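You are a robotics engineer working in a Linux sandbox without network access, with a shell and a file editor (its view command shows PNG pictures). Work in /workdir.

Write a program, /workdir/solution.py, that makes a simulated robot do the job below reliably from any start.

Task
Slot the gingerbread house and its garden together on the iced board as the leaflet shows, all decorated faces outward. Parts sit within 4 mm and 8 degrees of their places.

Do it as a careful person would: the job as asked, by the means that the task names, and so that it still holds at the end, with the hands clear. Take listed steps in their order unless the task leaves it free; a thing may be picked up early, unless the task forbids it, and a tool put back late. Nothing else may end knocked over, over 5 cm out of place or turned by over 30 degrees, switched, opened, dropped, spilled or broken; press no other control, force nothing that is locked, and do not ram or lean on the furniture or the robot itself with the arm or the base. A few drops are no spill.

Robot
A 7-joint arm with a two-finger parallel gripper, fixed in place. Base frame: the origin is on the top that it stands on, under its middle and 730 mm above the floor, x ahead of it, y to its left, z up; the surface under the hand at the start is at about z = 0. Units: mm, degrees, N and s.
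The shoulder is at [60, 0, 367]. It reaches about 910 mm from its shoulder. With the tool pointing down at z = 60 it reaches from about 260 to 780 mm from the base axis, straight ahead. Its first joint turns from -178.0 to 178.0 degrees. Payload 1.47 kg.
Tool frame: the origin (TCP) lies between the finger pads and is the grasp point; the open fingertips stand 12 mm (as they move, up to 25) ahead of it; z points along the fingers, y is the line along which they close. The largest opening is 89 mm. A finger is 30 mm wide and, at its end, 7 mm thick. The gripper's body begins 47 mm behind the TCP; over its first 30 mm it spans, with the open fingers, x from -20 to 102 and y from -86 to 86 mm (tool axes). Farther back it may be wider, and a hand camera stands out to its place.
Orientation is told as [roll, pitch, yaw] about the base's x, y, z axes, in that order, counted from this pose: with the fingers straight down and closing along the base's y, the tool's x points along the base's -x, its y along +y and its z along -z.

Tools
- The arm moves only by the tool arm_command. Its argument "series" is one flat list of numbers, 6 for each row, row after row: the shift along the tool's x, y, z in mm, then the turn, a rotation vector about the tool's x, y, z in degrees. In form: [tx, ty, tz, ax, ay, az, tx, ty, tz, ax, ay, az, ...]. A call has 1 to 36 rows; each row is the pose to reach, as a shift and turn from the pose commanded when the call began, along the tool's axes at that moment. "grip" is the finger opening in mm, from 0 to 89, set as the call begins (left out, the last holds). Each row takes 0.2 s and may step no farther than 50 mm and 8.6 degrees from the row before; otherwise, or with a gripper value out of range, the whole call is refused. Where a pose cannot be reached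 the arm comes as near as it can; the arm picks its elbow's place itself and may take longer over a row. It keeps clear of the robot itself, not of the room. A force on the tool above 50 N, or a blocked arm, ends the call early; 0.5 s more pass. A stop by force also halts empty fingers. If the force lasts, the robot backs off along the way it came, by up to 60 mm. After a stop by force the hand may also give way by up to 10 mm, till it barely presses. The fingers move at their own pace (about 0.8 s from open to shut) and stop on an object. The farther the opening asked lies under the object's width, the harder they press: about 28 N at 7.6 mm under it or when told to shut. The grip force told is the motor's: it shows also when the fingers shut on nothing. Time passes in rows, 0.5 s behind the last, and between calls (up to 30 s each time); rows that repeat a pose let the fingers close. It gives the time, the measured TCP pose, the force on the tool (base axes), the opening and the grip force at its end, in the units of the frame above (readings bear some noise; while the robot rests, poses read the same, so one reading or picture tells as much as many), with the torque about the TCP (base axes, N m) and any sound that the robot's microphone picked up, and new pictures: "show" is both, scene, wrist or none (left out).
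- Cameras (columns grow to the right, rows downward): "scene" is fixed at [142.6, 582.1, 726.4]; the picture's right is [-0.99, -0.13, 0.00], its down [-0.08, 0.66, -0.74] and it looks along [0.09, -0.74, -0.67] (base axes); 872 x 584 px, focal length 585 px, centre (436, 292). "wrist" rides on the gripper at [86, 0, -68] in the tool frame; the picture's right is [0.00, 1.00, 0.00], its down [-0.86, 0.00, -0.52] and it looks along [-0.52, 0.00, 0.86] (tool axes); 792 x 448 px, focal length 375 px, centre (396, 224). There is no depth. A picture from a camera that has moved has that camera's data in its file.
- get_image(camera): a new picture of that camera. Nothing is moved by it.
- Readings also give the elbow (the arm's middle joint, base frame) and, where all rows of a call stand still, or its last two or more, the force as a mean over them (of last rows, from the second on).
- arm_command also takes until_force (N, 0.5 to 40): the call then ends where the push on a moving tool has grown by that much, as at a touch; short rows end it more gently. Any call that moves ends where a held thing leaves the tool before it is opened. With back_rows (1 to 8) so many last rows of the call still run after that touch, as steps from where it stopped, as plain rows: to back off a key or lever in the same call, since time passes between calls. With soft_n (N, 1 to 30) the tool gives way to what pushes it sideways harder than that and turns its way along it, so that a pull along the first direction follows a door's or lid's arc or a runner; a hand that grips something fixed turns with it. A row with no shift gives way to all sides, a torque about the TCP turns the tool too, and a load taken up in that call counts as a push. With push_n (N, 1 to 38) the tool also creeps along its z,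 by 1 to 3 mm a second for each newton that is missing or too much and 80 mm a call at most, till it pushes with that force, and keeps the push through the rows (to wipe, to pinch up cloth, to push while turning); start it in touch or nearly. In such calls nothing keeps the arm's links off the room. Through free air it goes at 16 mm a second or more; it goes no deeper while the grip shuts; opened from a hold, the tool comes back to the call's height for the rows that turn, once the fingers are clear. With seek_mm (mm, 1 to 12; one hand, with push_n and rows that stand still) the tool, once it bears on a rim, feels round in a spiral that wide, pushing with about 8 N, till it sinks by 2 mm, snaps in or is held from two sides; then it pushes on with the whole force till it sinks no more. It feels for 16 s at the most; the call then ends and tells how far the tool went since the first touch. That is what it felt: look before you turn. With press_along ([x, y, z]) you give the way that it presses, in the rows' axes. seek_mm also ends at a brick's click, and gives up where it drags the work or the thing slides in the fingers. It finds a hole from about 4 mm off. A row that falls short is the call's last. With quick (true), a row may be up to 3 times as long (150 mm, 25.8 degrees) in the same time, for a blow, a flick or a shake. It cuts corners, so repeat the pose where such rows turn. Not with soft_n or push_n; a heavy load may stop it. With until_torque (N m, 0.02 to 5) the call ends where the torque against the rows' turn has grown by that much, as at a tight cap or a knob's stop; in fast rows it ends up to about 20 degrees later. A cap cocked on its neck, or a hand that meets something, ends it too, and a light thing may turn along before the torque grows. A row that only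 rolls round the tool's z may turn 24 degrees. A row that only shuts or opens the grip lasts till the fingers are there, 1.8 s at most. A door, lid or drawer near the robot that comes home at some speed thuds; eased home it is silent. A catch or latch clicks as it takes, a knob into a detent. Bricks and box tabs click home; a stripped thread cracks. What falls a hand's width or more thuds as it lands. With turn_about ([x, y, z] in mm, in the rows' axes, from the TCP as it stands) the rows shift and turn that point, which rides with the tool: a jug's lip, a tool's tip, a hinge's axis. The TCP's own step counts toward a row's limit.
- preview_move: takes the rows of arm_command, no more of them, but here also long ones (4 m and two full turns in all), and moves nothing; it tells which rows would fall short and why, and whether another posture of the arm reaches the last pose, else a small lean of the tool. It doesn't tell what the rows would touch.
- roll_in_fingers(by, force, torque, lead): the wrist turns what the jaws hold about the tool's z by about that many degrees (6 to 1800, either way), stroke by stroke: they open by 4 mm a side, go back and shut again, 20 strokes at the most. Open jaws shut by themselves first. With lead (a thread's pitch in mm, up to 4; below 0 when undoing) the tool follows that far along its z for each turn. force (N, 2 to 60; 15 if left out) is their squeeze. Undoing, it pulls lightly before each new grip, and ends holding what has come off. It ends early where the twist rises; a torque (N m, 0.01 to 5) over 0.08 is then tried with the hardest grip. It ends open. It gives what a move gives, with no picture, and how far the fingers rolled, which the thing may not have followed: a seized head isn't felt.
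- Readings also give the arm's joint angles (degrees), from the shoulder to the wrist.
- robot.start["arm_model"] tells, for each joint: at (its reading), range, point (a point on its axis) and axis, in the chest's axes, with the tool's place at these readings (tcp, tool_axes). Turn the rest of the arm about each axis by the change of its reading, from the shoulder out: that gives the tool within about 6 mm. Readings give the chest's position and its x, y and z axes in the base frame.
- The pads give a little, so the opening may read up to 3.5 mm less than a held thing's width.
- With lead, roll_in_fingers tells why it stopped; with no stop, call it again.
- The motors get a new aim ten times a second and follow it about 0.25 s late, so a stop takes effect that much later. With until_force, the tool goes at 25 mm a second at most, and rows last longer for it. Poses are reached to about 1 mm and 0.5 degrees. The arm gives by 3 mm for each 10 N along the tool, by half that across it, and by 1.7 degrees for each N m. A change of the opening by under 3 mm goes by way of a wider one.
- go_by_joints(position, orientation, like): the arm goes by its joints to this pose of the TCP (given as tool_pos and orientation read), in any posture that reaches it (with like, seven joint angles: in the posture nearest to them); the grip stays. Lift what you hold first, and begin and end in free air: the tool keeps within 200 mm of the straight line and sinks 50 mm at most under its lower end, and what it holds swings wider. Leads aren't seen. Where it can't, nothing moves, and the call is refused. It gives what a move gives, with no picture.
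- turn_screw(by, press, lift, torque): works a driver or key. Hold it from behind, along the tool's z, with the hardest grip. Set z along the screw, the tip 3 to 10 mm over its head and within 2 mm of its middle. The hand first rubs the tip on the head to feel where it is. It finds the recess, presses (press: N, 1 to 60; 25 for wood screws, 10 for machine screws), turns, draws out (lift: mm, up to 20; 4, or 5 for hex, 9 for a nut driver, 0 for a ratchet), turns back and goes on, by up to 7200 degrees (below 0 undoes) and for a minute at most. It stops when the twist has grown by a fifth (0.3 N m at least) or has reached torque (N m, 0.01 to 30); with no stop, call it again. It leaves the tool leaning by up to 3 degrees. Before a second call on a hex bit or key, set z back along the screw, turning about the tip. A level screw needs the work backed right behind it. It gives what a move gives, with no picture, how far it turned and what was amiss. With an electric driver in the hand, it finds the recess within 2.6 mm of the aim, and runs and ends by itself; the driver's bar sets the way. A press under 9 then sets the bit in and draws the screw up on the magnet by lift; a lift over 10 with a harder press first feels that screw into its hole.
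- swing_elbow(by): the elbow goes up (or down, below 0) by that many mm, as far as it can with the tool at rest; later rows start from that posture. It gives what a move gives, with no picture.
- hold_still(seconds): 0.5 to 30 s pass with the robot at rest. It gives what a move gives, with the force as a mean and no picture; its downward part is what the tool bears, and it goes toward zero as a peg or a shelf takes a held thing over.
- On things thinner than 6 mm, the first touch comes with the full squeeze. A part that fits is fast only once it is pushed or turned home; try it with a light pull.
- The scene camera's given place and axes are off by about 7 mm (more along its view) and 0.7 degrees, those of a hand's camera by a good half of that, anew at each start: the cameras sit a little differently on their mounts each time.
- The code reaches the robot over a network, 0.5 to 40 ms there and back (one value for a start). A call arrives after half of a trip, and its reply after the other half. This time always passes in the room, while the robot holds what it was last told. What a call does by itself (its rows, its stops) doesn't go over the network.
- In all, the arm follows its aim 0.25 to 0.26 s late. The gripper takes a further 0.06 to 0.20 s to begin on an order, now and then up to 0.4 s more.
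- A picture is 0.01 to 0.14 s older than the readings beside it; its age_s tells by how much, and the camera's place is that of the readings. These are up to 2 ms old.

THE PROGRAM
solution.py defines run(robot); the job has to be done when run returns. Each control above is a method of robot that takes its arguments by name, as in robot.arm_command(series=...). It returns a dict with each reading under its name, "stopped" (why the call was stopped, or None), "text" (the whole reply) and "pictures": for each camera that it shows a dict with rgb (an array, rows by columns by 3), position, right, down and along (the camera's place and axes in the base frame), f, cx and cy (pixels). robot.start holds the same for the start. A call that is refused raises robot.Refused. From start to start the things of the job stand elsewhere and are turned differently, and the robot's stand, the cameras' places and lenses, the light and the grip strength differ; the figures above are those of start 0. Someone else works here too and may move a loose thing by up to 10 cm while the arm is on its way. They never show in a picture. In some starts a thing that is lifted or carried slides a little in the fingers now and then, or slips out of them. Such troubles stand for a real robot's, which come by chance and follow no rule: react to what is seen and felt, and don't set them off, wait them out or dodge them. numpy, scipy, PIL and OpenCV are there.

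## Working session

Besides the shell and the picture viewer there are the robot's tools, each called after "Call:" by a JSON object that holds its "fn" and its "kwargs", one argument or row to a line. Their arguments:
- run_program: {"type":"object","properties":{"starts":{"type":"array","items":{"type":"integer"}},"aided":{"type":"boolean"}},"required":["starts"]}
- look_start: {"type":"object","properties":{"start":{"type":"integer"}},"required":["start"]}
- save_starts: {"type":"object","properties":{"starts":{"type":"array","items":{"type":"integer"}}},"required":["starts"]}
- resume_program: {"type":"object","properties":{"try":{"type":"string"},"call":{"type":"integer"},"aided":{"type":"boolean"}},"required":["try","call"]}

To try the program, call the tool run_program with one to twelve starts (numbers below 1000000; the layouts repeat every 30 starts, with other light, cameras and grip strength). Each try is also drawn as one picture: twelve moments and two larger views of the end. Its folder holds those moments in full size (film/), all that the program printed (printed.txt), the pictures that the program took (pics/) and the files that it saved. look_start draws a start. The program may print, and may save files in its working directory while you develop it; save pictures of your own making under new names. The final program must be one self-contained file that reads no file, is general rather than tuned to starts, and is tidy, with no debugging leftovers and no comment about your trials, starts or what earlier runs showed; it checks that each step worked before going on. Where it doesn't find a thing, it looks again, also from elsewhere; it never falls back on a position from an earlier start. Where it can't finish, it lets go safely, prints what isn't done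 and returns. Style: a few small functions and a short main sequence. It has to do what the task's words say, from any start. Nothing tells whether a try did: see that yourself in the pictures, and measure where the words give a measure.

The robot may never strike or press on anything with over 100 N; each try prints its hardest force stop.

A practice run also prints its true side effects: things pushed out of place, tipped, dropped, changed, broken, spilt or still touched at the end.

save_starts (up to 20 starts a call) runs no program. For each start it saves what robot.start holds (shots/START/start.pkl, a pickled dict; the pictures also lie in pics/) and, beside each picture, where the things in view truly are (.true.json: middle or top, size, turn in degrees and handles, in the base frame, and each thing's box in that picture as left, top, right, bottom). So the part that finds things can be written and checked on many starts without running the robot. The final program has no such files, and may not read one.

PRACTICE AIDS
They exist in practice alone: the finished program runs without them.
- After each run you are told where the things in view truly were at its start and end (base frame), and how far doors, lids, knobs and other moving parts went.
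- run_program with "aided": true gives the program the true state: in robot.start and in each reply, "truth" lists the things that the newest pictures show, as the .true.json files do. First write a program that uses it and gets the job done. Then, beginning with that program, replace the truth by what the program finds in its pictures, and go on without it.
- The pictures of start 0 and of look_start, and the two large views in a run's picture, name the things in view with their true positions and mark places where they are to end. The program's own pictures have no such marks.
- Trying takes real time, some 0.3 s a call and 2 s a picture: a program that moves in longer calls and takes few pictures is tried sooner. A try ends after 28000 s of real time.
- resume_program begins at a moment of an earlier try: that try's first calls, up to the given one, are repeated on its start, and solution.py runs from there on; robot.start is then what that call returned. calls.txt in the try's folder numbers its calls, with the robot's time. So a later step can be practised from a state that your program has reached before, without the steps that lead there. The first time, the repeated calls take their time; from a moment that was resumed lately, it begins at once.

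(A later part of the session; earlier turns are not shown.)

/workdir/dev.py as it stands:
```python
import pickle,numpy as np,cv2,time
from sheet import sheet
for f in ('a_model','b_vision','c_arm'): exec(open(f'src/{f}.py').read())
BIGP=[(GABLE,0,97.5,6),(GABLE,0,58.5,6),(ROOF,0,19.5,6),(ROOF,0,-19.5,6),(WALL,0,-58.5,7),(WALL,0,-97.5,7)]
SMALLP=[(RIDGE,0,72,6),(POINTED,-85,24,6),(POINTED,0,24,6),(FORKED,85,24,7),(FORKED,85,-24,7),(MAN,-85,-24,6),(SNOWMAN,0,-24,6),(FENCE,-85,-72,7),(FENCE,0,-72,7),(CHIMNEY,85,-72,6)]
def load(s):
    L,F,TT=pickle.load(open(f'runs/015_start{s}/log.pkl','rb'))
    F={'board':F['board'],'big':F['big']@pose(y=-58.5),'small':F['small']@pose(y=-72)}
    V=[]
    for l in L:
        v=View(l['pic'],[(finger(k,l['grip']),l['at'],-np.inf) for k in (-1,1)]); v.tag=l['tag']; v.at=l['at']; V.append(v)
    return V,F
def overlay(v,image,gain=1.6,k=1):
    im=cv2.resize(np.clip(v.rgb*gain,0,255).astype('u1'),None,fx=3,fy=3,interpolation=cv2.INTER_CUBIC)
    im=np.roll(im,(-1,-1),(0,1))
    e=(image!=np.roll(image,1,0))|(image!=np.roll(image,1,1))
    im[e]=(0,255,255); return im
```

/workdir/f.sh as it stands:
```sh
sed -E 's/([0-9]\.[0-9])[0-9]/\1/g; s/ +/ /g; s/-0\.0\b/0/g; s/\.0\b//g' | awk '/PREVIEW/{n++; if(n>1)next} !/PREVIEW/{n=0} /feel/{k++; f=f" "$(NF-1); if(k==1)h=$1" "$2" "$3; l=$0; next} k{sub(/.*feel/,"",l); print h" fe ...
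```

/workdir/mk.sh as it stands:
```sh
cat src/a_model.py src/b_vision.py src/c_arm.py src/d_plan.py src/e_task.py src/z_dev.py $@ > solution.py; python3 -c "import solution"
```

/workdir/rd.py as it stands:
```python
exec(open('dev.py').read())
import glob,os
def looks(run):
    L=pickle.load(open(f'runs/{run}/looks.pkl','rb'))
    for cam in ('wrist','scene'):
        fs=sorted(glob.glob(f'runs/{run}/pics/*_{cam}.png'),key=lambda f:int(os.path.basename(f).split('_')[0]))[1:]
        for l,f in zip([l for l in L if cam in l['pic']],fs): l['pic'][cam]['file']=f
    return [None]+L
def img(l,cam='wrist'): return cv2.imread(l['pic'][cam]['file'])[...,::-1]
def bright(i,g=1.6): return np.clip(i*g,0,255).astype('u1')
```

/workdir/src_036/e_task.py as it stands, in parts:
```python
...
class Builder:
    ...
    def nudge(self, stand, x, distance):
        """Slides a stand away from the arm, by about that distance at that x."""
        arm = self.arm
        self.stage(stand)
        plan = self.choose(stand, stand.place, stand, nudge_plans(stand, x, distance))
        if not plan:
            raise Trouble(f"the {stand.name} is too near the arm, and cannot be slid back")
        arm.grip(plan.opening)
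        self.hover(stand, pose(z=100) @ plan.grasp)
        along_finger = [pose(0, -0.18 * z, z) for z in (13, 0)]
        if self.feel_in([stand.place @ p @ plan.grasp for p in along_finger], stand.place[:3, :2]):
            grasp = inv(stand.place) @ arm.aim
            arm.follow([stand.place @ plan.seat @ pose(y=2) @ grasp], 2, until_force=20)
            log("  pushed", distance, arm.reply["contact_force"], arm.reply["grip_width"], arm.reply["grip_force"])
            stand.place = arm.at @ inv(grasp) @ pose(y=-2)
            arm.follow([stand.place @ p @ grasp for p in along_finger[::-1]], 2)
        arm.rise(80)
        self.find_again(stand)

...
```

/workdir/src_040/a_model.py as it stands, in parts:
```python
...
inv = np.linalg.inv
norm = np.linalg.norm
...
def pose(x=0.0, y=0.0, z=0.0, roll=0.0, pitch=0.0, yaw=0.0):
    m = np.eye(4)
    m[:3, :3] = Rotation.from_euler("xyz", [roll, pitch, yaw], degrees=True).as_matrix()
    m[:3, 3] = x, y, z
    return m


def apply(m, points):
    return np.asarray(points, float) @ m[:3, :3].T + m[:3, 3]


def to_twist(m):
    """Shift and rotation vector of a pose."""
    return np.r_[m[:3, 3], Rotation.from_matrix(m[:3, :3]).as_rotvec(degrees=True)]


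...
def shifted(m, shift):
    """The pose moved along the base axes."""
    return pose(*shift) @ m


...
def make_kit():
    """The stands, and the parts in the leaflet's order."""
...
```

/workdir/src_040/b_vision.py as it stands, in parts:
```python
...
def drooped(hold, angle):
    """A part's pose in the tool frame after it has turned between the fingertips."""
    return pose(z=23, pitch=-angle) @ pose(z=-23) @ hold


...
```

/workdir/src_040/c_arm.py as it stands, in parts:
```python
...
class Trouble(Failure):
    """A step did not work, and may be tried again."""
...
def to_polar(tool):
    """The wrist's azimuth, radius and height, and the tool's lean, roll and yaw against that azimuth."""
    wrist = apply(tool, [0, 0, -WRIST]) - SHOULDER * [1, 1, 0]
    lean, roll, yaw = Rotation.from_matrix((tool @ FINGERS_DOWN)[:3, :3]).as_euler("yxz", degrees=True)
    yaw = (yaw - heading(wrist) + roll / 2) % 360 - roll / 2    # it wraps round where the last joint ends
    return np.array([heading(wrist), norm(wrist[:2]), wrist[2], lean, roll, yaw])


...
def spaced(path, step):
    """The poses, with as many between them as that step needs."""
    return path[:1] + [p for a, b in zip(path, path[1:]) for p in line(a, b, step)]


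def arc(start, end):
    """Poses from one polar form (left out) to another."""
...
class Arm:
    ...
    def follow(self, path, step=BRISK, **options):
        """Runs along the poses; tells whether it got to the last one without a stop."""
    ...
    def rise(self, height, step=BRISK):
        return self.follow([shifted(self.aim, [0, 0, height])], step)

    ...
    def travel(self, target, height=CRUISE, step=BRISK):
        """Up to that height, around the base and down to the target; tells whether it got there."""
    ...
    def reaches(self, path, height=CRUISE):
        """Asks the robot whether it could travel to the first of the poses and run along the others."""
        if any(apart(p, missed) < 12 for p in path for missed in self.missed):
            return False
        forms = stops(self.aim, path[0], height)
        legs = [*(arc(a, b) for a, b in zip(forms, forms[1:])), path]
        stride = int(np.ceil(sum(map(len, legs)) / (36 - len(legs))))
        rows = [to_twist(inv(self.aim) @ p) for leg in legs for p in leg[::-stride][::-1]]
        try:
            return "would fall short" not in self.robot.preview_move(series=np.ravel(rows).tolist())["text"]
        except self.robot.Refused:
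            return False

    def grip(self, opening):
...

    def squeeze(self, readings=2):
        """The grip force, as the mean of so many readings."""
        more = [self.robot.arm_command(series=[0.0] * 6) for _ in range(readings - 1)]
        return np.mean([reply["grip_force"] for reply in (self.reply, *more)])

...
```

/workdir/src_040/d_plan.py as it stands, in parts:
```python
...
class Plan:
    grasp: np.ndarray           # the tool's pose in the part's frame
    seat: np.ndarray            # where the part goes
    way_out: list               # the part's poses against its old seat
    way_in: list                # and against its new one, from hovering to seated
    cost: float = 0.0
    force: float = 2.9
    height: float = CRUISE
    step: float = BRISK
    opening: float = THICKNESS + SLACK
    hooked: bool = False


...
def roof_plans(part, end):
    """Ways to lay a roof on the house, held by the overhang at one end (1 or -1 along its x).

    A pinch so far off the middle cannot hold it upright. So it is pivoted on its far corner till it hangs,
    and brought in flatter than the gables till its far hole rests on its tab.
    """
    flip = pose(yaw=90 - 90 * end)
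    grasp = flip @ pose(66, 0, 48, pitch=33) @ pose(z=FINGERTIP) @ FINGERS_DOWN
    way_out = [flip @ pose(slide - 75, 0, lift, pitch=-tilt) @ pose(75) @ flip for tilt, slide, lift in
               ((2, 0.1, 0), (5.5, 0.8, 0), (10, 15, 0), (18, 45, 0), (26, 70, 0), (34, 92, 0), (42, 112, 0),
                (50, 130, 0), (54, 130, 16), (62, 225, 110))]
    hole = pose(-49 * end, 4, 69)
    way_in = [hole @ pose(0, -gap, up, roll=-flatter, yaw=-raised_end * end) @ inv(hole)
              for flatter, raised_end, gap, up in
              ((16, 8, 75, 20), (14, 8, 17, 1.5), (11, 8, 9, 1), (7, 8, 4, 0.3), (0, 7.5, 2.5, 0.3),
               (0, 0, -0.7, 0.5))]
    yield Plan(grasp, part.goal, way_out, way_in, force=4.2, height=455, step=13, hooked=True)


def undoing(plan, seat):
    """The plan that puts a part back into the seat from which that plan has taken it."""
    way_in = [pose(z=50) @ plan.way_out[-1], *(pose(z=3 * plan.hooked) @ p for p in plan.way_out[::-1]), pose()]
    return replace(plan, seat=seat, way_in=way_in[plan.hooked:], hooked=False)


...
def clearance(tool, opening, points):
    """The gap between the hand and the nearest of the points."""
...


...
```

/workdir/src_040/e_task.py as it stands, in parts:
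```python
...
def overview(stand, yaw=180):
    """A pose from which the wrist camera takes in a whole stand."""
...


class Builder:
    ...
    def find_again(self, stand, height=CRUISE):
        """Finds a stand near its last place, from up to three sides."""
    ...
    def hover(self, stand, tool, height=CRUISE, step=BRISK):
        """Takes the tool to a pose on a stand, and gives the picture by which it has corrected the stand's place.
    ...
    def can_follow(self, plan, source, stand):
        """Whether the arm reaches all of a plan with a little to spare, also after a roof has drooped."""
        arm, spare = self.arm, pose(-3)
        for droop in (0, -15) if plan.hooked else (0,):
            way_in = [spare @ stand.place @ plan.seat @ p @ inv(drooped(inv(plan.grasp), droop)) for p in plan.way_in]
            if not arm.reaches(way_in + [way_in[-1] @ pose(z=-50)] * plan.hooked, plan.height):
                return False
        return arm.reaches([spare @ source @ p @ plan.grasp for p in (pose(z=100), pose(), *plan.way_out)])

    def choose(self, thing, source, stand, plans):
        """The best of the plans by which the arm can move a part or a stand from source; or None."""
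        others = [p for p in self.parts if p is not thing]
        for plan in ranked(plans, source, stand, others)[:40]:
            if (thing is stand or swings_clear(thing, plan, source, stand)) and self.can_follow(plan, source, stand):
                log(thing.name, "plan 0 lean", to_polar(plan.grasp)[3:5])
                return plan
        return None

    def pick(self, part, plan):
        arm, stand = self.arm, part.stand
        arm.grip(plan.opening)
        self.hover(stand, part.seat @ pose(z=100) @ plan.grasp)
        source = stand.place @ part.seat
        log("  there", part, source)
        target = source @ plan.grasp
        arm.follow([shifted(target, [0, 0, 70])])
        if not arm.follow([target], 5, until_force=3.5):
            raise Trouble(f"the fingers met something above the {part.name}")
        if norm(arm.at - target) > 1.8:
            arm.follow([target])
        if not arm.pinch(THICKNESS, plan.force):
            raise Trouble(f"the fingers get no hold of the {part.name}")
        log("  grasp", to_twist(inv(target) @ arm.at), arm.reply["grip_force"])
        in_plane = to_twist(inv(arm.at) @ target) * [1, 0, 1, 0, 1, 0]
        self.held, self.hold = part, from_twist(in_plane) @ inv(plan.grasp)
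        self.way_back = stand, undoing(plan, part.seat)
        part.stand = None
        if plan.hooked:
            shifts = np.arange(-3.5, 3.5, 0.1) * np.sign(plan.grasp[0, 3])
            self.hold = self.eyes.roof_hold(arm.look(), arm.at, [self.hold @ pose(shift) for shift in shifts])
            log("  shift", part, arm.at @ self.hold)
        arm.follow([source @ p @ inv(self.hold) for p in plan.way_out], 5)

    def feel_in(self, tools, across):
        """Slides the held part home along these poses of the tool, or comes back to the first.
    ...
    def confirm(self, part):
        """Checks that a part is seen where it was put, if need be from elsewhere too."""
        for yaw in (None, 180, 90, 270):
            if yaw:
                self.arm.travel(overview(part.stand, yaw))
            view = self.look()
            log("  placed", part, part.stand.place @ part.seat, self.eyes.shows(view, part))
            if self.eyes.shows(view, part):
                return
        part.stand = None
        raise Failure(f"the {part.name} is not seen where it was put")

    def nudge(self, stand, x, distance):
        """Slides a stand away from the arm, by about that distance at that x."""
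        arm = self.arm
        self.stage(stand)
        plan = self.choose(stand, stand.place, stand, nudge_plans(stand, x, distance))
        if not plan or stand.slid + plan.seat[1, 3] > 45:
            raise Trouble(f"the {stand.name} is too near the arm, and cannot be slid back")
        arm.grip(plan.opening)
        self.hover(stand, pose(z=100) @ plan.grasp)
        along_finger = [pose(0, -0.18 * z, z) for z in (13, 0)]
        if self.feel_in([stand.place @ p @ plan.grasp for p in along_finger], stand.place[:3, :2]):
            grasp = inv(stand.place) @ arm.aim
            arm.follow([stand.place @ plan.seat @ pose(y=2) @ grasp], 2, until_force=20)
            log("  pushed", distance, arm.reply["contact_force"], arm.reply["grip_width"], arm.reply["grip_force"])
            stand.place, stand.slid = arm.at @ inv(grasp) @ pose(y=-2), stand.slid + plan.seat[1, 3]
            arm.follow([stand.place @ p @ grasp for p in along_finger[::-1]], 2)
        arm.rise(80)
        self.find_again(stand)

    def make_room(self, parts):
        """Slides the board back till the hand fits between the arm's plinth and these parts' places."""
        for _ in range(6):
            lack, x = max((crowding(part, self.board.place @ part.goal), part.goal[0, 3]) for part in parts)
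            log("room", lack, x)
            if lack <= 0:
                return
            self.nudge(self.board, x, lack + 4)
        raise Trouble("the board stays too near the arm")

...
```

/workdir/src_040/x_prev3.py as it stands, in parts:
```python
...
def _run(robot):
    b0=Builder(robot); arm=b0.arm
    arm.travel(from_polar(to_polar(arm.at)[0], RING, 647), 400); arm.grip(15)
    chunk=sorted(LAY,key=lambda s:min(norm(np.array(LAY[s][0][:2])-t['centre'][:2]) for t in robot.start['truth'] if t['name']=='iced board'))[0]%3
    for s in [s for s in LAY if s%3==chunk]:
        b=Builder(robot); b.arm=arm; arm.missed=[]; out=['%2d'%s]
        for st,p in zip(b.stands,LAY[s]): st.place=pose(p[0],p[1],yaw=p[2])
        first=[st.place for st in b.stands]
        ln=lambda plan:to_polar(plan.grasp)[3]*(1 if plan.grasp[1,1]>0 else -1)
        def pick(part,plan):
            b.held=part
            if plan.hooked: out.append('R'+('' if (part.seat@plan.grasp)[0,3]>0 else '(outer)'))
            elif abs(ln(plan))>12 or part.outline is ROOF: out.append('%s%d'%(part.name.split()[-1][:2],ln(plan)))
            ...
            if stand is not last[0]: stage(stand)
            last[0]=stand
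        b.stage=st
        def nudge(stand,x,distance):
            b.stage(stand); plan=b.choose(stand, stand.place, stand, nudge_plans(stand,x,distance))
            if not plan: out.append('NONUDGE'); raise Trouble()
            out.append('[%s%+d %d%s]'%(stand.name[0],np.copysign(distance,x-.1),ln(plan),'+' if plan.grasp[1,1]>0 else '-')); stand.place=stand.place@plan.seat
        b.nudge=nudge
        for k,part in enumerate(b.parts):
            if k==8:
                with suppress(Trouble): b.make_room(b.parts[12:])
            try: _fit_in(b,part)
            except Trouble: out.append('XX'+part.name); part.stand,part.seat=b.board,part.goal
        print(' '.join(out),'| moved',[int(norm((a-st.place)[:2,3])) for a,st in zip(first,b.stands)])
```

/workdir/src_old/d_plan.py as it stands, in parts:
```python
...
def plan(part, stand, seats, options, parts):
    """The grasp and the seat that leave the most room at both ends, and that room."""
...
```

```bash
cd /workdir && python3 - <<'EOF'
import re
p='src/e_task.py'; s=open(p).read()
s=s.replace('''        for droop in (0, -15) if plan.hooked else (0,):
            way_in = [spare @ stand.place @ plan.seat @ p @ inv(drooped(inv(plan.grasp), droop)) for p in plan.way_in]
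            if not arm.reaches(way_in + [way_in[-1] @ pose(z=-50)] * plan.hooked, plan.height):
                return False
''','''        for droop in (0, 15) if plan.hooked else (0,):
            way_in = [spare @ stand.place @ plan.seat @ p @ inv(drooped(inv(plan.grasp), droop)) for p in plan.way_in]
            if not arm.reaches(way_in + off_roof(way_in[-1], way_in[0]) * plan.hooked, plan.height):
                return False
''')
s=s.replace('''        arm.follow([shifted(target, [0, 0, 70])])
        if not arm.follow([target], 5, until_force=3.5):
            raise Trouble(f"the fingers met something above the {part.name}")
        if norm(arm.at - target) > 1.8:
            arm.follow([target])
''','''        if not arm.straddle(target, plan.opening):
            raise Trouble(f"the fingers met something above the {part.name}")
''')
s=s.replace('''        if plan.hooked:
            arm.follow([arm.aim @ pose(z=-56)], 5, until_force=4)
        arm.rise(40, 10)
        arm.rise(60)
        self.confirm(part)
''','''        if plan.hooked:
            hovering = stand.place @ plan.seat @ plan.way_in[0] @ inv(self.hold)
            arm.follow(off_roof(arm.aim, hovering), 5, until_force=4)
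        arm.rise(40, 10)
        arm.rise(60)
        self.confirm(part)
''')
s=s.replace('''            if yaw:
                self.arm.travel(overview(part.stand, yaw))
''','''            if yaw:
                self.arm.travel(overview(part.stand, yaw) @ pose(60))
                self.arm.grip(70)
''')
s=s.replace('''        arm.grip(plan.opening)
        self.hover(stand, pose(z=100) @ plan.grasp)
        along_finger =''','''        arm.grip(plan.opening)
        self.hover(stand, pose(z=100) @ plan.grasp)
        before, along_finger = stand.place,''')
s=s.replace('''            stand.place, stand.slid = arm.at @ inv(grasp) @ pose(y=-2), stand.slid + plan.seat[1, 3]
''','''            stand.place = arm.at @ inv(grasp) @ pose(y=-2)
''')
s=s.replace('''        arm.rise(80)
        self.find_again(stand)
''','''        arm.rise(80)
        self.find_again(stand)
        stand.slid += (inv(before) @ stand.place)[1, 3]
''')
s=s.replace('''            if lack <= 0:
                return
            self.nudge(self.board, x, lack + 4)''','''            if lack < 1:
                return
            self.nudge(self.board, x, lack + 7)''')
open(p,'w').write(s)

p='src/c_arm.py'; s=open(p).read()
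s=s.replace('''    def squeeze(self''','''    def straddle(self, target, opening):
        """Lowers the open fingers over a standing part; tells whether they got to the target."""
        self.follow([shifted(target, [0, 0, 70])])
        if not self.follow([target], 5, until_force=3.5):
            # The part may lean in its slot: wider fingers get round its top and stand it up.
            round_top = shifted(target, [0, 0, max(self.at[2, 3] - target[2, 3] - 8, 0)])
            self.rise(8)
            self.grip(opening + 18)
            self.follow([round_top], 5, until_force=3.5)
            self.grip(opening)
            if not self.follow([target], 5, until_force=3.5):
                return False
        return norm(self.at - target) < 1.8 or self.follow([target])

    def squeeze(self''')
open(p,'w').write(s)

p='src/d_plan.py'; s=open(p).read()
s=s.replace('''def undoing(''','''def off_roof(seated, hovering):
    """The tool's way from a roof that it has let go of back to where it hovered with it."""
    clear = seated @ pose(z=-52)
    return [clear, shifted(clear, (hovering - seated)[:3, 3] / 5), hovering]


def undoing(''')
open(p,'w').write(s)
EOF
cat > t54.py <<'EOF'
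exec(open('dev.py').read()); exec(open('src/d_plan.py').read())
stands,parts=make_kit()
pts=np.vstack([apply(p.goal,p.solid.points) for p in parts[:7]])
R=parts[5]; plan=next(roof_plans(R,1))
for d in (0,2.2,15):
    h=drooped(inv(plan.grasp),d); a=R.goal@inv(h); b=R.goal@plan.way_in[0]@inv(h)
    print(d,to_twist(h@plan.grasp)[4],[round(clearance(t,13,pts)) for t in spaced(off_roof(a,b),6)])
EOF
python3 t54.py; sed -i 's/stand.place=stand.place@plan.seat/stand.place=stand.place@next(nudge_plans(stand,x,distance-4.5*(stand is b.board))).seat/' src/x_prev3.py; sh mk.sh src/x_prev3.py
```

```text
0 -1.5902773407317584e-15 [7, 7, 7, 7, 8, 8, 11, 14, 16, 18, 21, 23, 23, 24, 25, 25, 25, 24, 23, 22]
2.2 -2.200000000000004 [9, 9, 9, 9, 9, 9, 12, 15, 17, 20, 23, 25, 25, 26, 27, 27, 27, 25, 24, 23]
15 -14.999999999999998 [19, 19, 19, 19, 19, 17, 18, 20, 23, 25, 28, 31, 35, 39, 36, 33, 30, 28, 27, 26]
```

Call:
{"fn": "run_program", "kwargs": {
  "starts": [0,1,2],
  "aided": true
}}

```text
start 0: the program ran to its end; ended at 191 s after 679 calls; force stops 0; side effects: none; picture: runs/042_start0/film.png
truly, at the start (base frame, mm): iced board middle [292.0, -118.0, 10.0], turned -94.0 degrees; ridge biscuit middle [357.0, -483.0, 36.0], turned -110.0 degrees; door gable middle [327.0, 212.0, 63.0], turned -86.0 degrees; window gable middle [366.0, 214.0, 63.0], turned -86.0 degrees; chimney biscuit middle [192.0, -513.0, 36.0], turned -110.0 degrees; gingerbread man middle [296.0, -371.0, 44.0], turned -110.0 degrees; snowman biscuit middle [267.0, -450.0, 45.0], turned -110.0 degrees; wall biscuit middle [171.0, 201.0, 43.0], turned -86.0 degrees; roof biscuit middle [249.0, 206.0, 56.0], turned -86.0 degrees; forked tree biscuit middle [237.0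, -530.0, 47.0], turned -110.0 degrees; pointed tree biscuit middle [341.0, -387.0, 51.0], turned -110.0 degrees; fence biscuit middle [251.0, -354.0, 30.0], turned -110.0 degrees; wall biscuit middle [210.0, 204.0, 43.0], turned -86.0 degrees; roof biscuit middle [288.0, 209.0, 56.0], turned -86.0 degrees; forked tree biscuit middle [282.0, -547.0, 47.0], turned -110.0 degrees; pointed tree biscuit middle [312.0, -467.0, 51.0], turned -110.0 degrees
truly, at the end (base frame, mm): iced board middle [292.0, -118.0, 10.0], turned -94.0 degrees; ridge biscuit middle [357.0, -483.0, 36.0], turned -110.0 degrees; door gable middle [327.0, 212.0, 63.0], turned -86.0 degrees; window gable middle [366.0, 214.0, 63.0], turned -86.0 degrees; chimney biscuit middle [192.0, -513.0, 36.0], turned -110.0 degrees; gingerbread man middle [296.0, -371.0, 44.0], turned -110.0 degrees; snowman biscuit middle [267.0, -450.0, 45.0], turned -110.0 degrees; wall biscuit middle [171.0, 201.0, 43.0], turned -86.0 degrees; roof biscuit middle [249.0, 206.0, 56.0], turned -86.0 degrees; forked tree biscuit middle [237.0, -530.0, 47.0], turned -110.0 degrees; pointed tree biscuit middle [341.0, -387.0, 51.0], turned -110.0 degrees; fence biscuit middle [251.0, -354.0, 30.0], turned -110.0 degrees; wall biscuit middle [210.0, 204.0, 43.0], turned -86.0 degrees; roof biscuit middle [288.0, 209.0, 56.0], turned -86.0 degrees; forked tree biscuit middle [282.0, -547.0, 47.0], turned -110.0 degrees; pointed tree biscuit middle [312.0, -467.0, 51.0], turned -110.0 degrees
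 0 ri14 R ro0 R fe34 ma-44 | moved [0, 0, 0]
 3 ri15 R ro0 R [b+29 24+] fe-24 ma-15 sn40 | moved [13, 0, 0]
 6 ri19 R ro-10 R [b+37 34+] fe-14 | moved [18, 0, 0]
 9 wa24 wa14 ri19 R ro14 R | moved [0, 0, 0]
12 ri19 R ro-10 R [b+23 24+] fe-19 fe14 | moved [11, 0, 0]
15 ri19 R ro0 R [s-53 -25+] fe19 fe39 sn49 | moved [0, 0, 34]
18 ga19 ri15 R ro0 R [b-24 -25+] fe-19 fe-19 ma-34 sn20 | moved [11, 0, 0]
21 ri19 R ro0 R [b-37 -25+] fe-39 ma-44 | moved [18, 0, 0]
24 ri19 XXright roof R [b+18 24+] fe-14 fe19 | moved [8, 0, 0]
27 ga-19 ri15 R ro0 R [b+20 24+] fe-14 fe-19 ma-25 sn30 | moved [9, 0, 0]
cpu 18 clock 189.7 last:  189.7 c679 #0 snowman plan 0 lean [-30.00 0.00]

start 1: the program ran to its end; ended at 199 s after 808 calls; force stops 0; side effects: none; picture: runs/042_start1/film.png
truly, at the start (base frame, mm): iced board middle [278.0, 28.0, 10.0], turned -88.0 degrees; ridge biscuit middle [276.0, -286.0, 36.0], turned -87.0 degrees; door gable middle [291.0, 312.0, 63.0], turned -92.0 degrees; chimney biscuit middle [137.0, -380.0, 36.0], turned -87.0 degrees; gingerbread man middle [175.0, -207.0, 44.0], turned -87.0 degrees; snowman biscuit middle [180.0, -292.0, 45.0], turned -87.0 degrees; wall biscuit middle [135.0, 317.0, 43.0], turned -92.0 degrees; roof biscuit middle [213.0, 314.0, 56.0], turned -92.0 degrees; forked tree biscuit middle [185.0, -377.0, 47.0], turned -87.0 degrees; pointed tree biscuit middle [223.0, -204.0, 51.0], turned -87.0 degrees; fence biscuit middle [127.0, -210.0, 30.0], turned -87.0 degrees; wall biscuit middle [174.0, 316.0, 43.0], turned -92.0 degrees; roof biscuit middle [252.0, 313.0, 56.0], turned -92.0 degrees; forked tree biscuit middle [233.0, -374.0, 47.0], turned -87.0 degrees; pointed tree biscuit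 middle [228.0, -289.0, 51.0], turned -87.0 degrees; fence biscuit middle [132.0, -295.0, 30.0], turned -87.0 degrees
truly, at the end (base frame, mm): iced board middle [278.0, 28.0, 10.0], turned -88.0 degrees; ridge biscuit middle [276.0, -286.0, 36.0], turned -87.0 degrees; door gable middle [291.0, 312.0, 63.0], turned -92.0 degrees; window gable middle [330.0, 310.0, 63.0], turned -92.0 degrees; chimney biscuit middle [137.0, -380.0, 36.0], turned -87.0 degrees; gingerbread man middle [175.0, -207.0, 44.0], turned -87.0 degrees; snowman biscuit middle [180.0, -292.0, 45.0], turned -87.0 degrees; wall biscuit middle [135.0, 317.0, 43.0], turned -92.0 degrees; roof biscuit middle [213.0, 314.0, 56.0], turned -92.0 degrees; forked tree biscuit middle [185.0, -377.0, 47.0], turned -87.0 degrees; pointed tree biscuit middle [223.0, -204.0, 51.0], turned -87.0 degrees; fence biscuit middle [127.0, -210.0, 30.0], turned -87.0 degrees; wall biscuit middle [174.0, 316.0, 43.0], turned -92.0 degrees; roof biscuit middle [252.0, 313.0, 56.0], turned -92.0 degrees; forked tree biscuit middle [233.0, -374.0, 47.0], turned -87.0 degrees; pointed tree biscuit middle [228.0, -289.0, 51.0], turned -87.0 degrees
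 1 ga-19 ri15 R ro0 R [b-18 -25+] [b+9 24+] fe-14 sn35 | moved [10, 0, 0]
 4 ri19 R ro-10 R [b+40 34+] [b-11 -25+] fe-14 fe19 | moved [25, 0, 0]
 7 ri19 R ro0 R [b+46 24+] [s-50 24+] fe24 fe19 ma-39 | moved [23, 0, 31]
10 wa-19 ga14 ri15 R ro0 R [b-38 -25+] fe-24 fe-19 ma-44 sn20 | moved [19, 0, 0]
13 ga24 ga19 ri19 ro0 R R fe-35 [s-30 24+] fe24 | moved [0, 0, 30]
16 ri15 R ro-10 R fe20 sn34 | moved [0, 0, 0]
19 ri19 R ro-10 R fe-34 ma-34 | moved [0, 0, 0]
22 ri15 R ro-10 R [b-28 -25+] [b+17 24+] fe30 [s-12 25-] [s-12 25-] [s-12 24+] sn49 | moved [21, 0, 22]
25 ga24 ri15 R ro0 R [b-41 -25+] [b+16 24+] fe-19 ma-15 sn30 | moved [28, 0, 0]
28 ri15 ro-10 R(outer) R(outer) fe-14 fe-19 ma-34 sn20 | moved [0, 0, 0]
cpu 19 clock 198.2 last:  198.2 c808 #0 snowman plan 0 lean [-20.00 0.00]

start 2: the program ran to its end; ended at 207 s after 627 calls; force stops 0; side effects: none; picture: runs/042_start2/film.png
truly, at the start (base frame, mm): iced board middle [282.0, 51.0, 10.0], turned -87.0 degrees; ridge biscuit middle [417.0, -303.0, 36.0], turned -79.0 degrees; door gable middle [296.0, 334.0, 63.0], turned -87.0 degrees; window gable middle [334.0, 336.0, 63.0], turned -87.0 degrees; chimney biscuit middle [291.0, -413.0, 36.0], turned -79.0 degrees; gingerbread man middle [307.0, -237.0, 44.0], turned -79.0 degrees; snowman biscuit middle [323.0, -320.0, 45.0], turned -79.0 degrees; wall biscuit middle [140.0, 326.0, 43.0], turned -87.0 degrees; roof biscuit middle [218.0, 330.0, 56.0], turned -87.0 degrees; forked tree biscuit middle [339.0, -404.0, 47.0], turned -79.0 degrees; pointed tree biscuit middle [354.0, -228.0, 51.0], turned -79.0 degrees; fence biscuit middle [260.0, -246.0, 30.0], turned -79.0 degrees; wall biscuit middle [179.0, 328.0, 43.0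], turned -87.0 degrees; roof biscuit middle [257.0, 332.0, 56.0], turned -87.0 degrees; forked tree biscuit middle [386.0, -395.0, 47.0], turned -79.0 degrees; pointed tree biscuit middle [370.0, -312.0, 51.0], turned -79.0 degrees
truly, at the end (base frame, mm): iced board middle [282.0, 51.0, 10.0], turned -87.0 degrees; ridge biscuit middle [417.0, -303.0, 36.0], turned -79.0 degrees; door gable middle [296.0, 334.0, 63.0], turned -87.0 degrees; window gable middle [334.0, 336.0, 63.0], turned -87.0 degrees; chimney biscuit middle [291.0, -413.0, 36.0], turned -79.0 degrees; gingerbread man middle [307.0, -237.0, 44.0], turned -79.0 degrees; snowman biscuit middle [323.0, -320.0, 45.0], turned -79.0 degrees; wall biscuit middle [140.0, 326.0, 43.0], turned -87.0 degrees; roof biscuit middle [218.0, 330.0, 56.0], turned -87.0 degrees; forked tree biscuit middle [339.0, -404.0, 47.0], turned -79.0 degrees; pointed tree biscuit middle [354.0, -228.0, 51.0], turned -79.0 degrees; fence biscuit middle [260.0, -246.0, 30.0], turned -79.0 degrees; wall biscuit middle [179.0, 328.0, 43.0], turned -87.0 degrees; roof biscuit middle [257.0, 332.0, 56.0], turned -87.0 degrees; forked tree biscuit middle [386.0, -395.0, 47.0], turned -79.0 degrees; pointed tree biscuit middle [370.0, -312.0, 51.0], turned -79.0 degrees
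 2 ri15 R ro0 R [b-16 -25+] fe-24 ma-34 sn39 | moved [7, 0, 0]
 5 ga-14 ri15 R ro0 R [b+45 24+] fe-19 ma-15 sn40 | moved [23, 0, 0]
 8 ri19 XXright roof R [b+26 24+] fe34 fe14 ma-15 | moved [12, 0, 0]
11 ga29 ri15 R ro-5 R [b-35 -25+] fe25 sn40 | moved [17, 0, 0]
14 ri19 R ro-10 R [b+53 24+] [b-10 -25+] fe19 fe19 | moved [32, 0, 0]
17 ri19 R ro-5 R fe14 | moved [0, 0, 0]
20 ri19 R ro-10 R [b+27 24+] [b-14 -25+] fe-19 | moved [20, 0, 0]
23 ga14 ri15 R ro0 R [b-10 -25+] fe-24 fe-19 ma-44 sn20 | moved [3, 0, 0]
26 wa-24 ri-19 ro0 R ro0 R | moved [0, 0, 0]
29 ri19 R ro0 R fe24 [s-12 24+] [s-12 24+] | moved [0, 0, 15]
cpu 17 clock 202.0 last:  202.0 c627 #0 snowman plan 0 lean [-10.00 0.00]
```

```bash
cd /workdir && awk '/ridge plan/{n++} n==9' runs/042_start0/log.txt | head -24 | cut -c1-150; awk '/ridge plan/{n++} n==3' runs/042_start2/log.txt | head -24 | cut -c1-150;  awk '/ridge plan/{n++} n==9' runs/042_start2/log.txt | head -8 | cut -c1-150; sed -n '/right roof plan/,/placed/p' runs/040_start218/log.txt | sh f.sh 250;  sed -n '/right roof plan/,/placed/p' runs/040_start234/log.txt | sh f.sh 250
```

```text
 156.6 c580 #0 ridge plan 0 lean [20.00 0.00]
 159.6 c585 #0   PREVIEW 21 (row 16: the arm is stretched; short by 62.0 mm and 15.0 degrees; another p
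 159.6 c587 #0   PREVIEW 21 (row 16: the arm is stretched; short by 62.0 mm and 15.0 degrees; another p
 159.6 c589 #0   PREVIEW 21 (row 16: the arm is stretched; short by 62.0 mm and 15.0 degrees; another p
 159.6 c591 #0   PREVIEW 21 (row 16: the arm is stretched; short by 62.0 mm and 15.0 degrees; another p
 159.6 c593 #0   PREVIEW 21 (row 16: the arm is stretched; short by 62.0 mm and 15.0 degrees; another p
 159.6 c596 #0 left roof plan 0 lean [33.00 0.00]
 162.8 c601 #0 chimney plan 0 lean [-0.00 0.00]
 162.8 c601 #0 room 11.78 115.00
 167.1 c606 #0 board plan 0 lean [25.00 10.00]
 167.1 c606 #0 room 0.00 42.00
 170.0 c611 #0 left forked tree plan 0 lean [-0.00 0.00]
 170.0 c613 #0 right forked tree plan 0 lean [-0.00 0.00]
 170.0 c615 #0 left pointed tree plan 0 lean [-0.00 0.00]
 170.0 c617 #0 right pointed tree plan 0 lean [-0.00 0.00]
 170.0 c619 #0 left fence plan 0 lean [15.00 0.00]
 170.0 c621 #0 right fence plan 0 lean [20.00 0.00]
 170.0 c623 #0 gingerbread man plan 0 lean [-10.00 0.00]
 170.0 c625 #0 snowman plan 0 lean [-10.00 0.00]
 171.6 c628 #0 left wall plan 0 lean [-0.00 0.00]
 171.6 c630 #0 right wall plan 0 lean [-0.00 0.00]
 171.6 c632 #0 window gable plan 0 lean [-0.00 0.00]
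 171.6 c634 #0 door gable plan 0 lean [20.00 0.00]
  58.9 c132 #0 ridge plan 0 lean [20.00 0.00]
  62.2 c137 #0   PREVIEW 21 (row 16: the arm is stretched; short by 28.0 mm and 6.0 degrees; another po
  62.2 c139 #0   PREVIEW 21 (row 16: the arm is stretched; short by 28.0 mm and 6.0 degrees; another po
  62.2 c141 #0   PREVIEW 21 (row 16: the arm is stretched; short by 28.0 mm and 6.0 degrees; another po
  62.2 c143 #0   PREVIEW 21 (row 16: the arm is stretched; short by 28.0 mm and 6.0 degrees; another po
  62.2 c145 #0   PREVIEW 21 (row 16: the arm is stretched; short by 28.0 mm and 6.0 degrees; another po
  62.2 c148 #0 left roof plan 0 lean [33.00 0.00]
  65.8 c153 #0 chimney plan 0 lean [-0.00 0.00]
  65.8 c153 #0 room 19.37 115.00
  70.4 c158 #0 board plan 0 lean [25.00 10.00]
  70.4 c158 #0 room 0.00 42.00
  73.4 c163 #0 left forked tree plan 0 lean [-0.00 0.00]
  73.4 c165 #0 right forked tree plan 0 lean [-0.00 0.00]
  73.4 c167 #0 left pointed tree plan 0 lean [-0.00 0.00]
  73.4 c169 #0 right pointed tree plan 0 lean [-0.00 0.00]
  73.4 c171 #0 left fence plan 0 lean [35.00 0.00]
  73.4 c173 #0 right fence plan 0 lean [15.00 0.00]
  73.4 c175 #0 gingerbread man plan 0 lean [-15.00 0.00]
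  73.4 c177 #0 snowman plan 0 lean [-10.00 0.00]
  75.9 c180 #0 left wall plan 0 lean [-0.00 0.00]
  75.9 c182 #0 right wall plan 0 lean [-10.00 0.00]
  75.9 c184 #0 window gable plan 0 lean [-0.00 0.00]
  75.9 c186 #0 door gable plan 0 lean [30.00 0.00]
 178.1 c462 #0 ridge plan 0 lean [20.00 0.00]
 181.5 c467 #0   PREVIEW 24 (row 18: the arm is stretched; short by 27.0 mm and 153.0 degrees; another 
 181.5 c470 #0 right roof plan 0 lean [33.00 0.00]
 181.5 c472 #0 right roof plan 0 lean [-0.00 0.00]
 181.5 c475 #0 left roof plan 0 lean [33.00 0.00]
 181.5 c477 #0 left roof plan 0 lean [-0.00 0.00]
 185.2 c482 #0 chimney plan 0 lean [10.00 0.00]
 185.2 c482 #0 room 0.00 115.00
 516.4 c405 #34 right roof plan 0 lean [33 0]
 520.2 c408 #35 high large rack True 0.9
 522.4 c410 #36 sight large rack 0.9 [0.2 0 0]
 522.4 c410 #36 there -
 528 c413 #36 pinch 8.8/0 7.9/0.4 7.9/0 8.4/0 8/2.9 7.8/0.3 8.2/0.1 7.6/3.3 8.1/0.3 8.3/0.1 7.9/2.8 7.7/0.8 8.2/0.2 8.3/1.7 7.8/0.1 7.9/0.1 8/0.5 8.3/0.1 7.9/0.1 8.1/2.8 7.8/1.4 8.1/2.5 8.4/1.8 8/2 8.2/13.8 8.1/1.9 8/0.8 7.9/3.7 7.9/0.2 7.7/1.7 7.8/0
 660.6 c546 #36 grasp [-0.2 -0.2 -0.5 0 -0.1 0] 3.9
 662.1 c547 #37 shift -
 680.1 c552 #38 leg [72 330 671 -29 0 196] -10.6 3.6
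 682.2 c554 #39 leg [63 330 671 -29 0 232] -10.8 3.2
 684.2 c556 #40 leg [55 330 671 -29 0 269] -11.6 3.6
 686.3 c558 #41 leg [46 330 671 -29 0 305] -11.8 3.3
 689 c560 #42 leg [46 620 569 -29 -60 305] -13.4 3.6
 694.5 c562 #43 high board True 0.5
 700 c564 #44 sight board 0.8 [-0.5 -0.1 0.1]
 700 c564 #44 held - 3.6
 700 c565 #44 droop - -14.1
 708.3 c571 #44 hook True 3.7 3.6
717 c573 #44 feel x1: 28 last [-0.3 -0.9] 28 31
 718 c575 #44 SHORT arm_command [43.8 84.3 -7.6 24.9 11 133.4 -124.1] as far as the arm can: row 7 (row 7: the arm is stretched; short by 6 mm and 0 degrees) joints allow a turn about the tool's z of: [310, -50] chest pos
 723.2 c578 #45 placed - True
 444 c331 #34 right roof plan 0 lean [33 0]
 447.9 c334 #35 high large rack True 1
 450 c336 #36 sight large rack 0.9 [-0.1 -0.2 0]
 450 c336 #36 there -
 455.3 c339 #36 pinch 9.5/0.1 8.8/0.1 8.1/0.8 8/0.1 8.1/1.9 7.8/2.4 8/0.2 7.8/2.1 8.2/0.2 8.1/0 8.1/3.3 8.1/0.3 8.2/0.1 8.1/1.7 8.3/2.3 8/0.1 8.2/0 8/0.7 7.9/2.3 8/1.8 8.1/0.2 7.9/0.1 7.9/3.2 7.9/1.7 8/1.8 8.2/0.3 8.2/0.2 7.9/3.4 7.9/0.1 7.9/2.2 7.8/
 573.3 c454 #36 grasp [0 -0.4 0.6 0.1 -0.2 0] 3.7
 574.8 c455 #37 shift -
 593.3 c460 #38 leg [73 330 671 -29 0 203] -9.5 2.9
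 595.5 c462 #39 leg [59 330 671 -29 0 253] -10.6 3.6
 597.8 c464 #40 leg [45 330 671 -29 0 304] -11.4 3.3
 600.6 c466 #41 leg [45 631 569 -29 -60 304] -11.9 3.2
 606.5 c468 #42 high board True 0.6
 612 c470 #43 sight board 0.8 [-0.7 0.1 0.1]
 612 c470 #43 held - 3.1
 612 c471 #43 droop - -12.4
 620.4 c477 #43 hook True 3.5 3.5
626.6 c479 #43 feel x2: 15 29 last [0.7 0.7] 29 31
 634 c484 #43 SHORT arm_command [44.5 83.8 -11.2 26.2 13.8 131.8 -124.1] as far as the arm can: row 4 (row 4: the arm is stretched; short by 4 mm and 0 degrees) joints allow a turn about the tool's z of: [310, -60] chest pos
 638.6 c487 #44 placed - True
```

```bash
cd /workdir && python3 - <<'EOF'
p='src/e_task.py'; s=open(p).read()
a=s.index('        arm, spare = self.arm, pose(-3)'); b=s.index('    def choose(')
s=s[:a]+'''        grasps = [plan.grasp] + [inv(drooped(inv(plan.grasp), 15))] * plan.hooked
        taking = [source @ p @ plan.grasp for p in (pose(z=100), pose(), *plan.way_out)]
        putting = [p @ grasp for grasp in grasps for p in plan.way_in] + list(plan.way_off)
        return (self.arm.reaches([pose(-3) @ stand.place @ plan.seat @ p for p in putting], plan.height)
                and self.arm.reaches([pose(-3) @ p for p in taking]))

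'''+s[b:]
s=s.replace('''        if plan.hooked:
            hovering = stand.place @ plan.seat @ plan.way_in[0] @ inv(self.hold)
            arm.follow(off_roof(arm.aim, hovering), 5, until_force=4)
''','''        arm.follow([stand.place @ plan.seat @ p for p in plan.way_off], 5, until_force=4)
''')
open(p,'w').write(s)
p='src/d_plan.py'; s=open(p).read()
a=s.index('def off_roof('); b=s.index('def undoing(')
s=s[:a]+s[b:]
s=s.replace('''    cost: float = 0.0
''','''    way_off: tuple = ()         # the opened tool's poses in the part's frame, before it rises
    cost: float = 0.0
''')
s=s.replace('''    yield Plan(grasp, part.goal, way_out, way_in, force''','''    way_off = grasp @ pose(z=-52), pose(0, -18, 4) @ grasp @ pose(z=-52), way_in[0] @ grasp
    yield Plan(grasp, part.goal, way_out, way_in, way_off, force''')
s=s.replace("way_in=way_in[plan.hooked:], hooked=False)","way_in=way_in[plan.hooked:], way_off=(), hooked=False)")
open(p,'w').write(s)
p='src/c_arm.py'; s=open(p).read()
s=s.replace('''        legs = [*(arc(a, b) for a, b in zip(forms, forms[1:])), path]
        stride = int(np.ceil(sum(map(len, legs)) / (36 - len(legs))))
        rows = [to_twist(inv(self.aim) @ p) for leg in legs for p in leg[::-stride][::-1]]
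''','''        legs = [arc(a, b) for a, b in zip(forms, forms[1:])]
        stride = int(np.ceil(sum(map(len, legs)) / (36 - len(legs) - len(path))))
        rows = [to_twist(inv(self.aim) @ p) for p in [p for leg in legs for p in leg[::-stride][::-1]] + path]
''')
open(p,'w').write(s)
EOF
sh mk.sh src/x_prev3.py; sed -i 's/for k,part in enumerate(b.parts):/for k,part in enumerate(b.parts[:7]):/; s/for s in \[s for s in LAY if s%3==chunk\]/for s in LAY/' solution.py
```

```text
(no output)
```

Call:
{"fn": "run_program", "kwargs": {
  "starts": [0],
  "aided": true
}}

```text
start 0: the program ran to its end; ended at 282 s after 801 calls; force stops 0; side effects: none; picture: runs/043_start0/film.png
truly, at the start (base frame, mm): iced board middle [292.0, -118.0, 10.0], turned -94.0 degrees; ridge biscuit middle [357.0, -483.0, 36.0], turned -110.0 degrees; door gable middle [327.0, 212.0, 63.0], turned -86.0 degrees; window gable middle [366.0, 214.0, 63.0], turned -86.0 degrees; chimney biscuit middle [192.0, -513.0, 36.0], turned -110.0 degrees; gingerbread man middle [296.0, -371.0, 44.0], turned -110.0 degrees; snowman biscuit middle [267.0, -450.0, 45.0], turned -110.0 degrees; wall biscuit middle [171.0, 201.0, 43.0], turned -86.0 degrees; roof biscuit middle [249.0, 206.0, 56.0], turned -86.0 degrees; forked tree biscuit middle [237.0, -530.0, 47.0], turned -110.0 degrees; pointed tree biscuit middle [341.0, -387.0, 51.0], turned -110.0 degrees; fence biscuit middle [251.0, -354.0, 30.0], turned -110.0 degrees; wall biscuit middle [210.0, 204.0, 43.0], turned -86.0 degrees; roof biscuit middle [288.0, 209.0, 56.0], turned -86.0 degrees; forked tree biscuit middle [282.0, -547.0, 47.0], turned -110.0 degrees; pointed tree biscuit middle [312.0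, -467.0, 51.0], turned -110.0 degrees
truly, at the end (base frame, mm): iced board middle [292.0, -118.0, 10.0], turned -94.0 degrees; ridge biscuit middle [357.0, -483.0, 36.0], turned -110.0 degrees; door gable middle [327.0, 212.0, 63.0], turned -86.0 degrees; window gable middle [366.0, 214.0, 63.0], turned -86.0 degrees; gingerbread man middle [296.0, -371.0, 44.0], turned -110.0 degrees; wall biscuit middle [171.0, 201.0, 43.0], turned -86.0 degrees; roof biscuit middle [249.0, 206.0, 56.0], turned -86.0 degrees; pointed tree biscuit middle [341.0, -387.0, 51.0], turned -110.0 degrees; fence biscuit middle [251.0, -354.0, 30.0], turned -110.0 degrees; wall biscuit middle [210.0, 204.0, 43.0], turned -86.0 degrees; roof biscuit middle [288.0, 209.0, 56.0], turned -86.0 degrees; white pillar middle [228.0, 357.0, 60.0], turned -90.0 degrees; white pillar middle [172.0, 357.0, 60.0], turned -90.0 degrees; chocolate plaque middle [172.0, 417.0, 62.0], turned -90.0 degrees; pillar holder middle [200.0, 387.0, 25.0], turned -90.0 degrees; large biscuit holder middle [269.0, 208.0, 9.0], turned -86.0 degrees
 0 ri14 R ro0 R | moved [0, 0, 0]
 1 ga-19 ri15 R ro0 R | moved [0, 0, 0]
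 2 ri15 R ro0 R | moved [0, 0, 0]
 3 ri15 R ro0 R | moved [0, 0, 0]
 4 ri19 R ro-10 R | moved [0, 0, 0]
 5 ga-14 ri15 R ro0 R | moved [0, 0, 0]
 6 ri19 R ro-10 R | moved [0, 0, 0]
 7 ri19 R ro0 R | moved [0, 0, 0]
 8 ri19 R R | moved [0, 0, 0]
 9 wa24 wa14 ri19 R ro14 R | moved [0, 0, 0]
10 wa-19 ga14 ri15 R ro0 R | moved [0, 0, 0]
11 ga29 ri15 R ro-5 R | moved [0, 0, 0]
12 ri19 R ro-10 R | moved [0, 0, 0]
13 ga24 ga19 ri19 ro0 R R | moved [0, 0, 0]
14 ri19 R ro-10 R | moved [0, 0, 0]
15 ri19 R ro0 R | moved [0, 0, 0]
16 ri15 R ro-10 R | moved [0, 0, 0]
17 ri19 R ro-5 R | moved [0, 0, 0]
18 ga19 ri15 R XXleft roof | moved [0, 0, 0]
19 ri19 R ro-10 R | moved [0, 0, 0]
20 ri19 R ro-10 R | moved [0, 0, 0]
21 ri19 R ro0 R | moved [0, 0, 0]
22 ri15 R ro-10 R | moved [0, 0, 0]
23 ga14 ri15 R XXleft roof | moved [0, 0, 0]
24 ri19 R R | moved [0, 0, 0]
25 ga24 ri15 R XXleft roof | moved [0, 0, 0]
26 wa-24 ri-19 ro0 R ro0 R | moved [0, 0, 0]
27 ga-19 ri15 R ro0 R | moved [0, 0, 0]
28 ri15 ro-10 R(outer) R(outer) | moved [0, 0, 0]
29 ri19 R ro0 R | moved [0, 0, 0]
cpu 19 clock 282.1 last:  282.1 c785 #0 left roof plan 0 lean [-0.00 0.00]
```

```bash
cd /workdir && for n in 19 24 26 11 28 14; do echo "== L$((n-1))"; awk -v k=$n '/ridge plan/{n++} n==k' runs/043_start0/log.txt | sed '/left wall/,$d' | cut -c1-150; done; grep -h -A12 "left roof plan 0 lean \[33" runs/040_start228/log.txt | head -0; sed -n '/left roof plan/,/chimney plan/p' runs/040_start228/log.txt | sh f.sh 200 | tail -14; python3 - <<'EOF'
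exec(open('rd.py').read())
for r in ('040_start228','040_start211','040_start215'):
  L=looks(r)
  for i,l in enumerate(L[1:],1):
    if abs(to_polar(l['at'])[4])>40: print(r,i,np.round(to_polar(l['at'])),l['q'])
EOF
```

```text
== L18
 173.1 c505 #0 ridge plan 0 lean [-15.00 0.00]
 176.5 c510 #0 right roof plan 0 lean [33.00 0.00]
 176.5 c510 #0   REFUSED preview_move row 27 goes too far
 176.5 c510 #0   REFUSED preview_move row 27 goes too far
 176.5 c510 #0   REFUSED preview_move row 27 goes too far
 176.5 c510 #0   REFUSED preview_move row 27 goes too far
 176.5 c510 #0   REFUSED preview_move row 27 goes too far
== L23
 221.2 c627 #0 ridge plan 0 lean [-15.00 0.00]
 224.6 c632 #0 right roof plan 0 lean [33.00 0.00]
 224.6 c632 #0   REFUSED preview_move row 27 goes too far
 224.6 c632 #0   REFUSED preview_move row 27 goes too far
 224.6 c632 #0   REFUSED preview_move row 27 goes too far
 224.6 c632 #0   REFUSED preview_move row 27 goes too far
 224.6 c632 #0   REFUSED preview_move row 27 goes too far
== L25
 241.0 c671 #0 ridge plan 0 lean [-15.00 0.00]
 244.4 c676 #0 right roof plan 0 lean [33.00 0.00]
 244.4 c676 #0   REFUSED preview_move row 27 goes too far
 244.4 c676 #0   REFUSED preview_move row 27 goes too far
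 244.4 c676 #0   REFUSED preview_move row 27 goes too far
 244.4 c676 #0   REFUSED preview_move row 27 goes too far
 244.4 c676 #0   REFUSED preview_move row 27 goes too far
== L10
 103.6 c312 #0 ridge plan 0 lean [-15.00 0.00]
 107.0 c317 #0 right roof plan 0 lean [33.00 0.00]
 107.0 c319 #0 left roof plan 0 lean [33.00 0.00]
 107.0 c321 #0 left roof plan 0 lean [-0.00 0.00]
== L27
 260.8 c719 #0 ridge plan 0 lean [-15.00 0.00]
 264.3 c724 #0 right roof plan 0 lean [33.00 0.00]
 264.3 c726 #0 left roof plan 0 lean [33.00 0.00]
 264.3 c728 #0 left roof plan 0 lean [-0.00 0.00]
== L13
 130.3 c384 #0 ridge plan 0 lean [20.00 0.00]
 133.3 c388 #0   PREVIEW 30 (row 13: the arm is stretched; short by 14.0 mm and 4.0 degrees; another po
 133.3 c390 #0 right roof plan 0 lean [33.00 0.00]
 133.3 c392 #0 right roof plan 0 lean [-0.00 0.00]
 133.3 c394 #0 left roof plan 0 lean [33.00 0.00]
 637.9 c480 #54 leg [25 330 671 -29 0 198] -0.8 4.4
 640.7 c482 #55 leg [14 330 671 -29 0 156] -0.8 4.8
 642.9 c484 #56 leg [3 330 671 -29 0 114] -0.7 4.9
 645 c486 #57 leg [-8 330 671 -29 0 72] -0.8 4
 647.2 c488 #58 leg [-19 330 671 -29 0 31] -0.6 4.5
 649.6 c490 #59 leg [-19 468 569 -29 60 31] -1.6 4.4
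 655.1 c492 #60 high board True 0.9
 660.6 c494 #61 sight board 0.8 [1.3 -0.5 -0.2]
 660.6 c494 #61 held - 4.7
 660.6 c495 #61 droop - -2
 668.9 c501 #61 hook True 4.4 4.7
677.6 c503 #61 feel x1: 27 last [0 -0.3] 27 30
 684.6 c508 #62 placed - True
 692.8 c515 #62 chimney plan 0 lean [0 0]
040_start228 41 [  2. 454. 569. -29. -60. 338.] [-61.8, -4.4, 58.4, 117.1, -67.9, 64.2, -147.7]
040_start228 42 [  2. 452. 570.  21. -60. 338.] [-56.0, -1.4, 60.9, 110.5, -40.7, 117.8, -146.7]
040_start228 43 [  2. 453. 307.  21. -60. 338.] [-45.7, 35.1, 51.9, 122.6, -53.1, 104.2, -109.9]
040_start228 44 [  8. 500. 386.  36. -45. 348.] [-43.6, 36.4, 61.1, 111.0, -42.7, 111.0, -124.4]
040_start228 59 [-19. 467. 569. -29.  60.  31.] [-15.4, 0.0, -1.6, 113.8, 67.4, 76.5, 144.1]
040_start228 60 [-19. 468. 570.  21.  60.  31.] [-17.6, 3.3, -4.4, 104.9, 34.8, 124.8, 139.1]
040_start228 61 [-19. 467. 308.  21.  60.  31.] [-15.3, 24.6, -4.1, 121.2, 31.3, 92.3, 119.2]
040_start228 62 [-24. 526. 386.  37.  45.  20.] [-15.2, 25.0, -10.1, 106.1, 21.8, 103.1, 135.6]
040_start211 42 [ 15. 479. 569. -29. -60. 332.] [22.6, 2.3, -10.3, 111.5, -68.0, 74.0, -145.3]
040_start211 43 [ 15. 480. 569.  22. -60. 332.] [24.7, 5.4, -7.1, 102.9, -36.7, 123.2, -142.4]
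040_start211 44 [ 15. 479. 307.  22. -60. 332.] [23.7, 26.6, -9.3, 119.0, -29.9, 89.7, -124.8]
040_start211 45 [ 20. 540. 382.  38. -45. 343.] [21.7, 27.3, -1.7, 103.0, -20.7, 102.0, -141.1]
040_start211 59 [ -6. 475. 569. -29.  60.  24.] [-15.2, 1.7, 12.5, 112.4, 69.6, 69.7, 146.9]
040_start211 60 [ -6. 473. 570.  21.  60.  24.] [-17.6, 3.6, 9.0, 105.4, 39.8, 119.9, 145.3]
040_start211 61 [ -6. 474. 308.  22.  60.  24.] [-16.9, 25.8, 12.0, 120.8, 32.9, 86.8, 127.2]
040_start211 62 [-11. 532. 384.  38.  45.  13.] [-13.8, 25.7, 3.0, 105.4, 23.2, 100.1, 144.0]
040_start215 41 [ 10. 471. 569. -29. -60. 325.] [13.6, 0.6, -5.2, 112.9, -65.7, 80.5, -142.9]
040_start215 42 [ 10. 469. 570.  21. -60. 325.] [15.6, 3.8, -2.7, 103.9, -31.5, 126.9, -136.1]
040_start215 43 [ 10. 471. 308.  22. -60. 326.] [15.3, 25.3, -5.5, 120.3, -25.6, 92.0, -120.6]
040_start215 44 [ 14. 532. 386.  37. -45. 337.] [12.4, 25.8, 2.7, 104.3, -17.5, 103.5, -135.4]
040_start215 59 [-11. 446. 569. -29.  60.  18.] [48.0, -5.6, -52.8, 118.6, 68.9, 59.4, 149.1]
040_start215 60 [-11. 447. 570.  21.  60.  18.] [43.2, -4.1, -55.6, 112.9, 42.1, 112.9, 151.0]
040_start215 61 [-11. 445. 309.  21.  60.  18.] [36.5, 32.4, -51.1, 124.9, 55.2, 101.4, 113.0]
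040_start215 62 [-18. 496. 385.  37.  45.   9.] [32.8, 33.8, -58.9, 112.4, 43.1, 109.6, 128.1]
```

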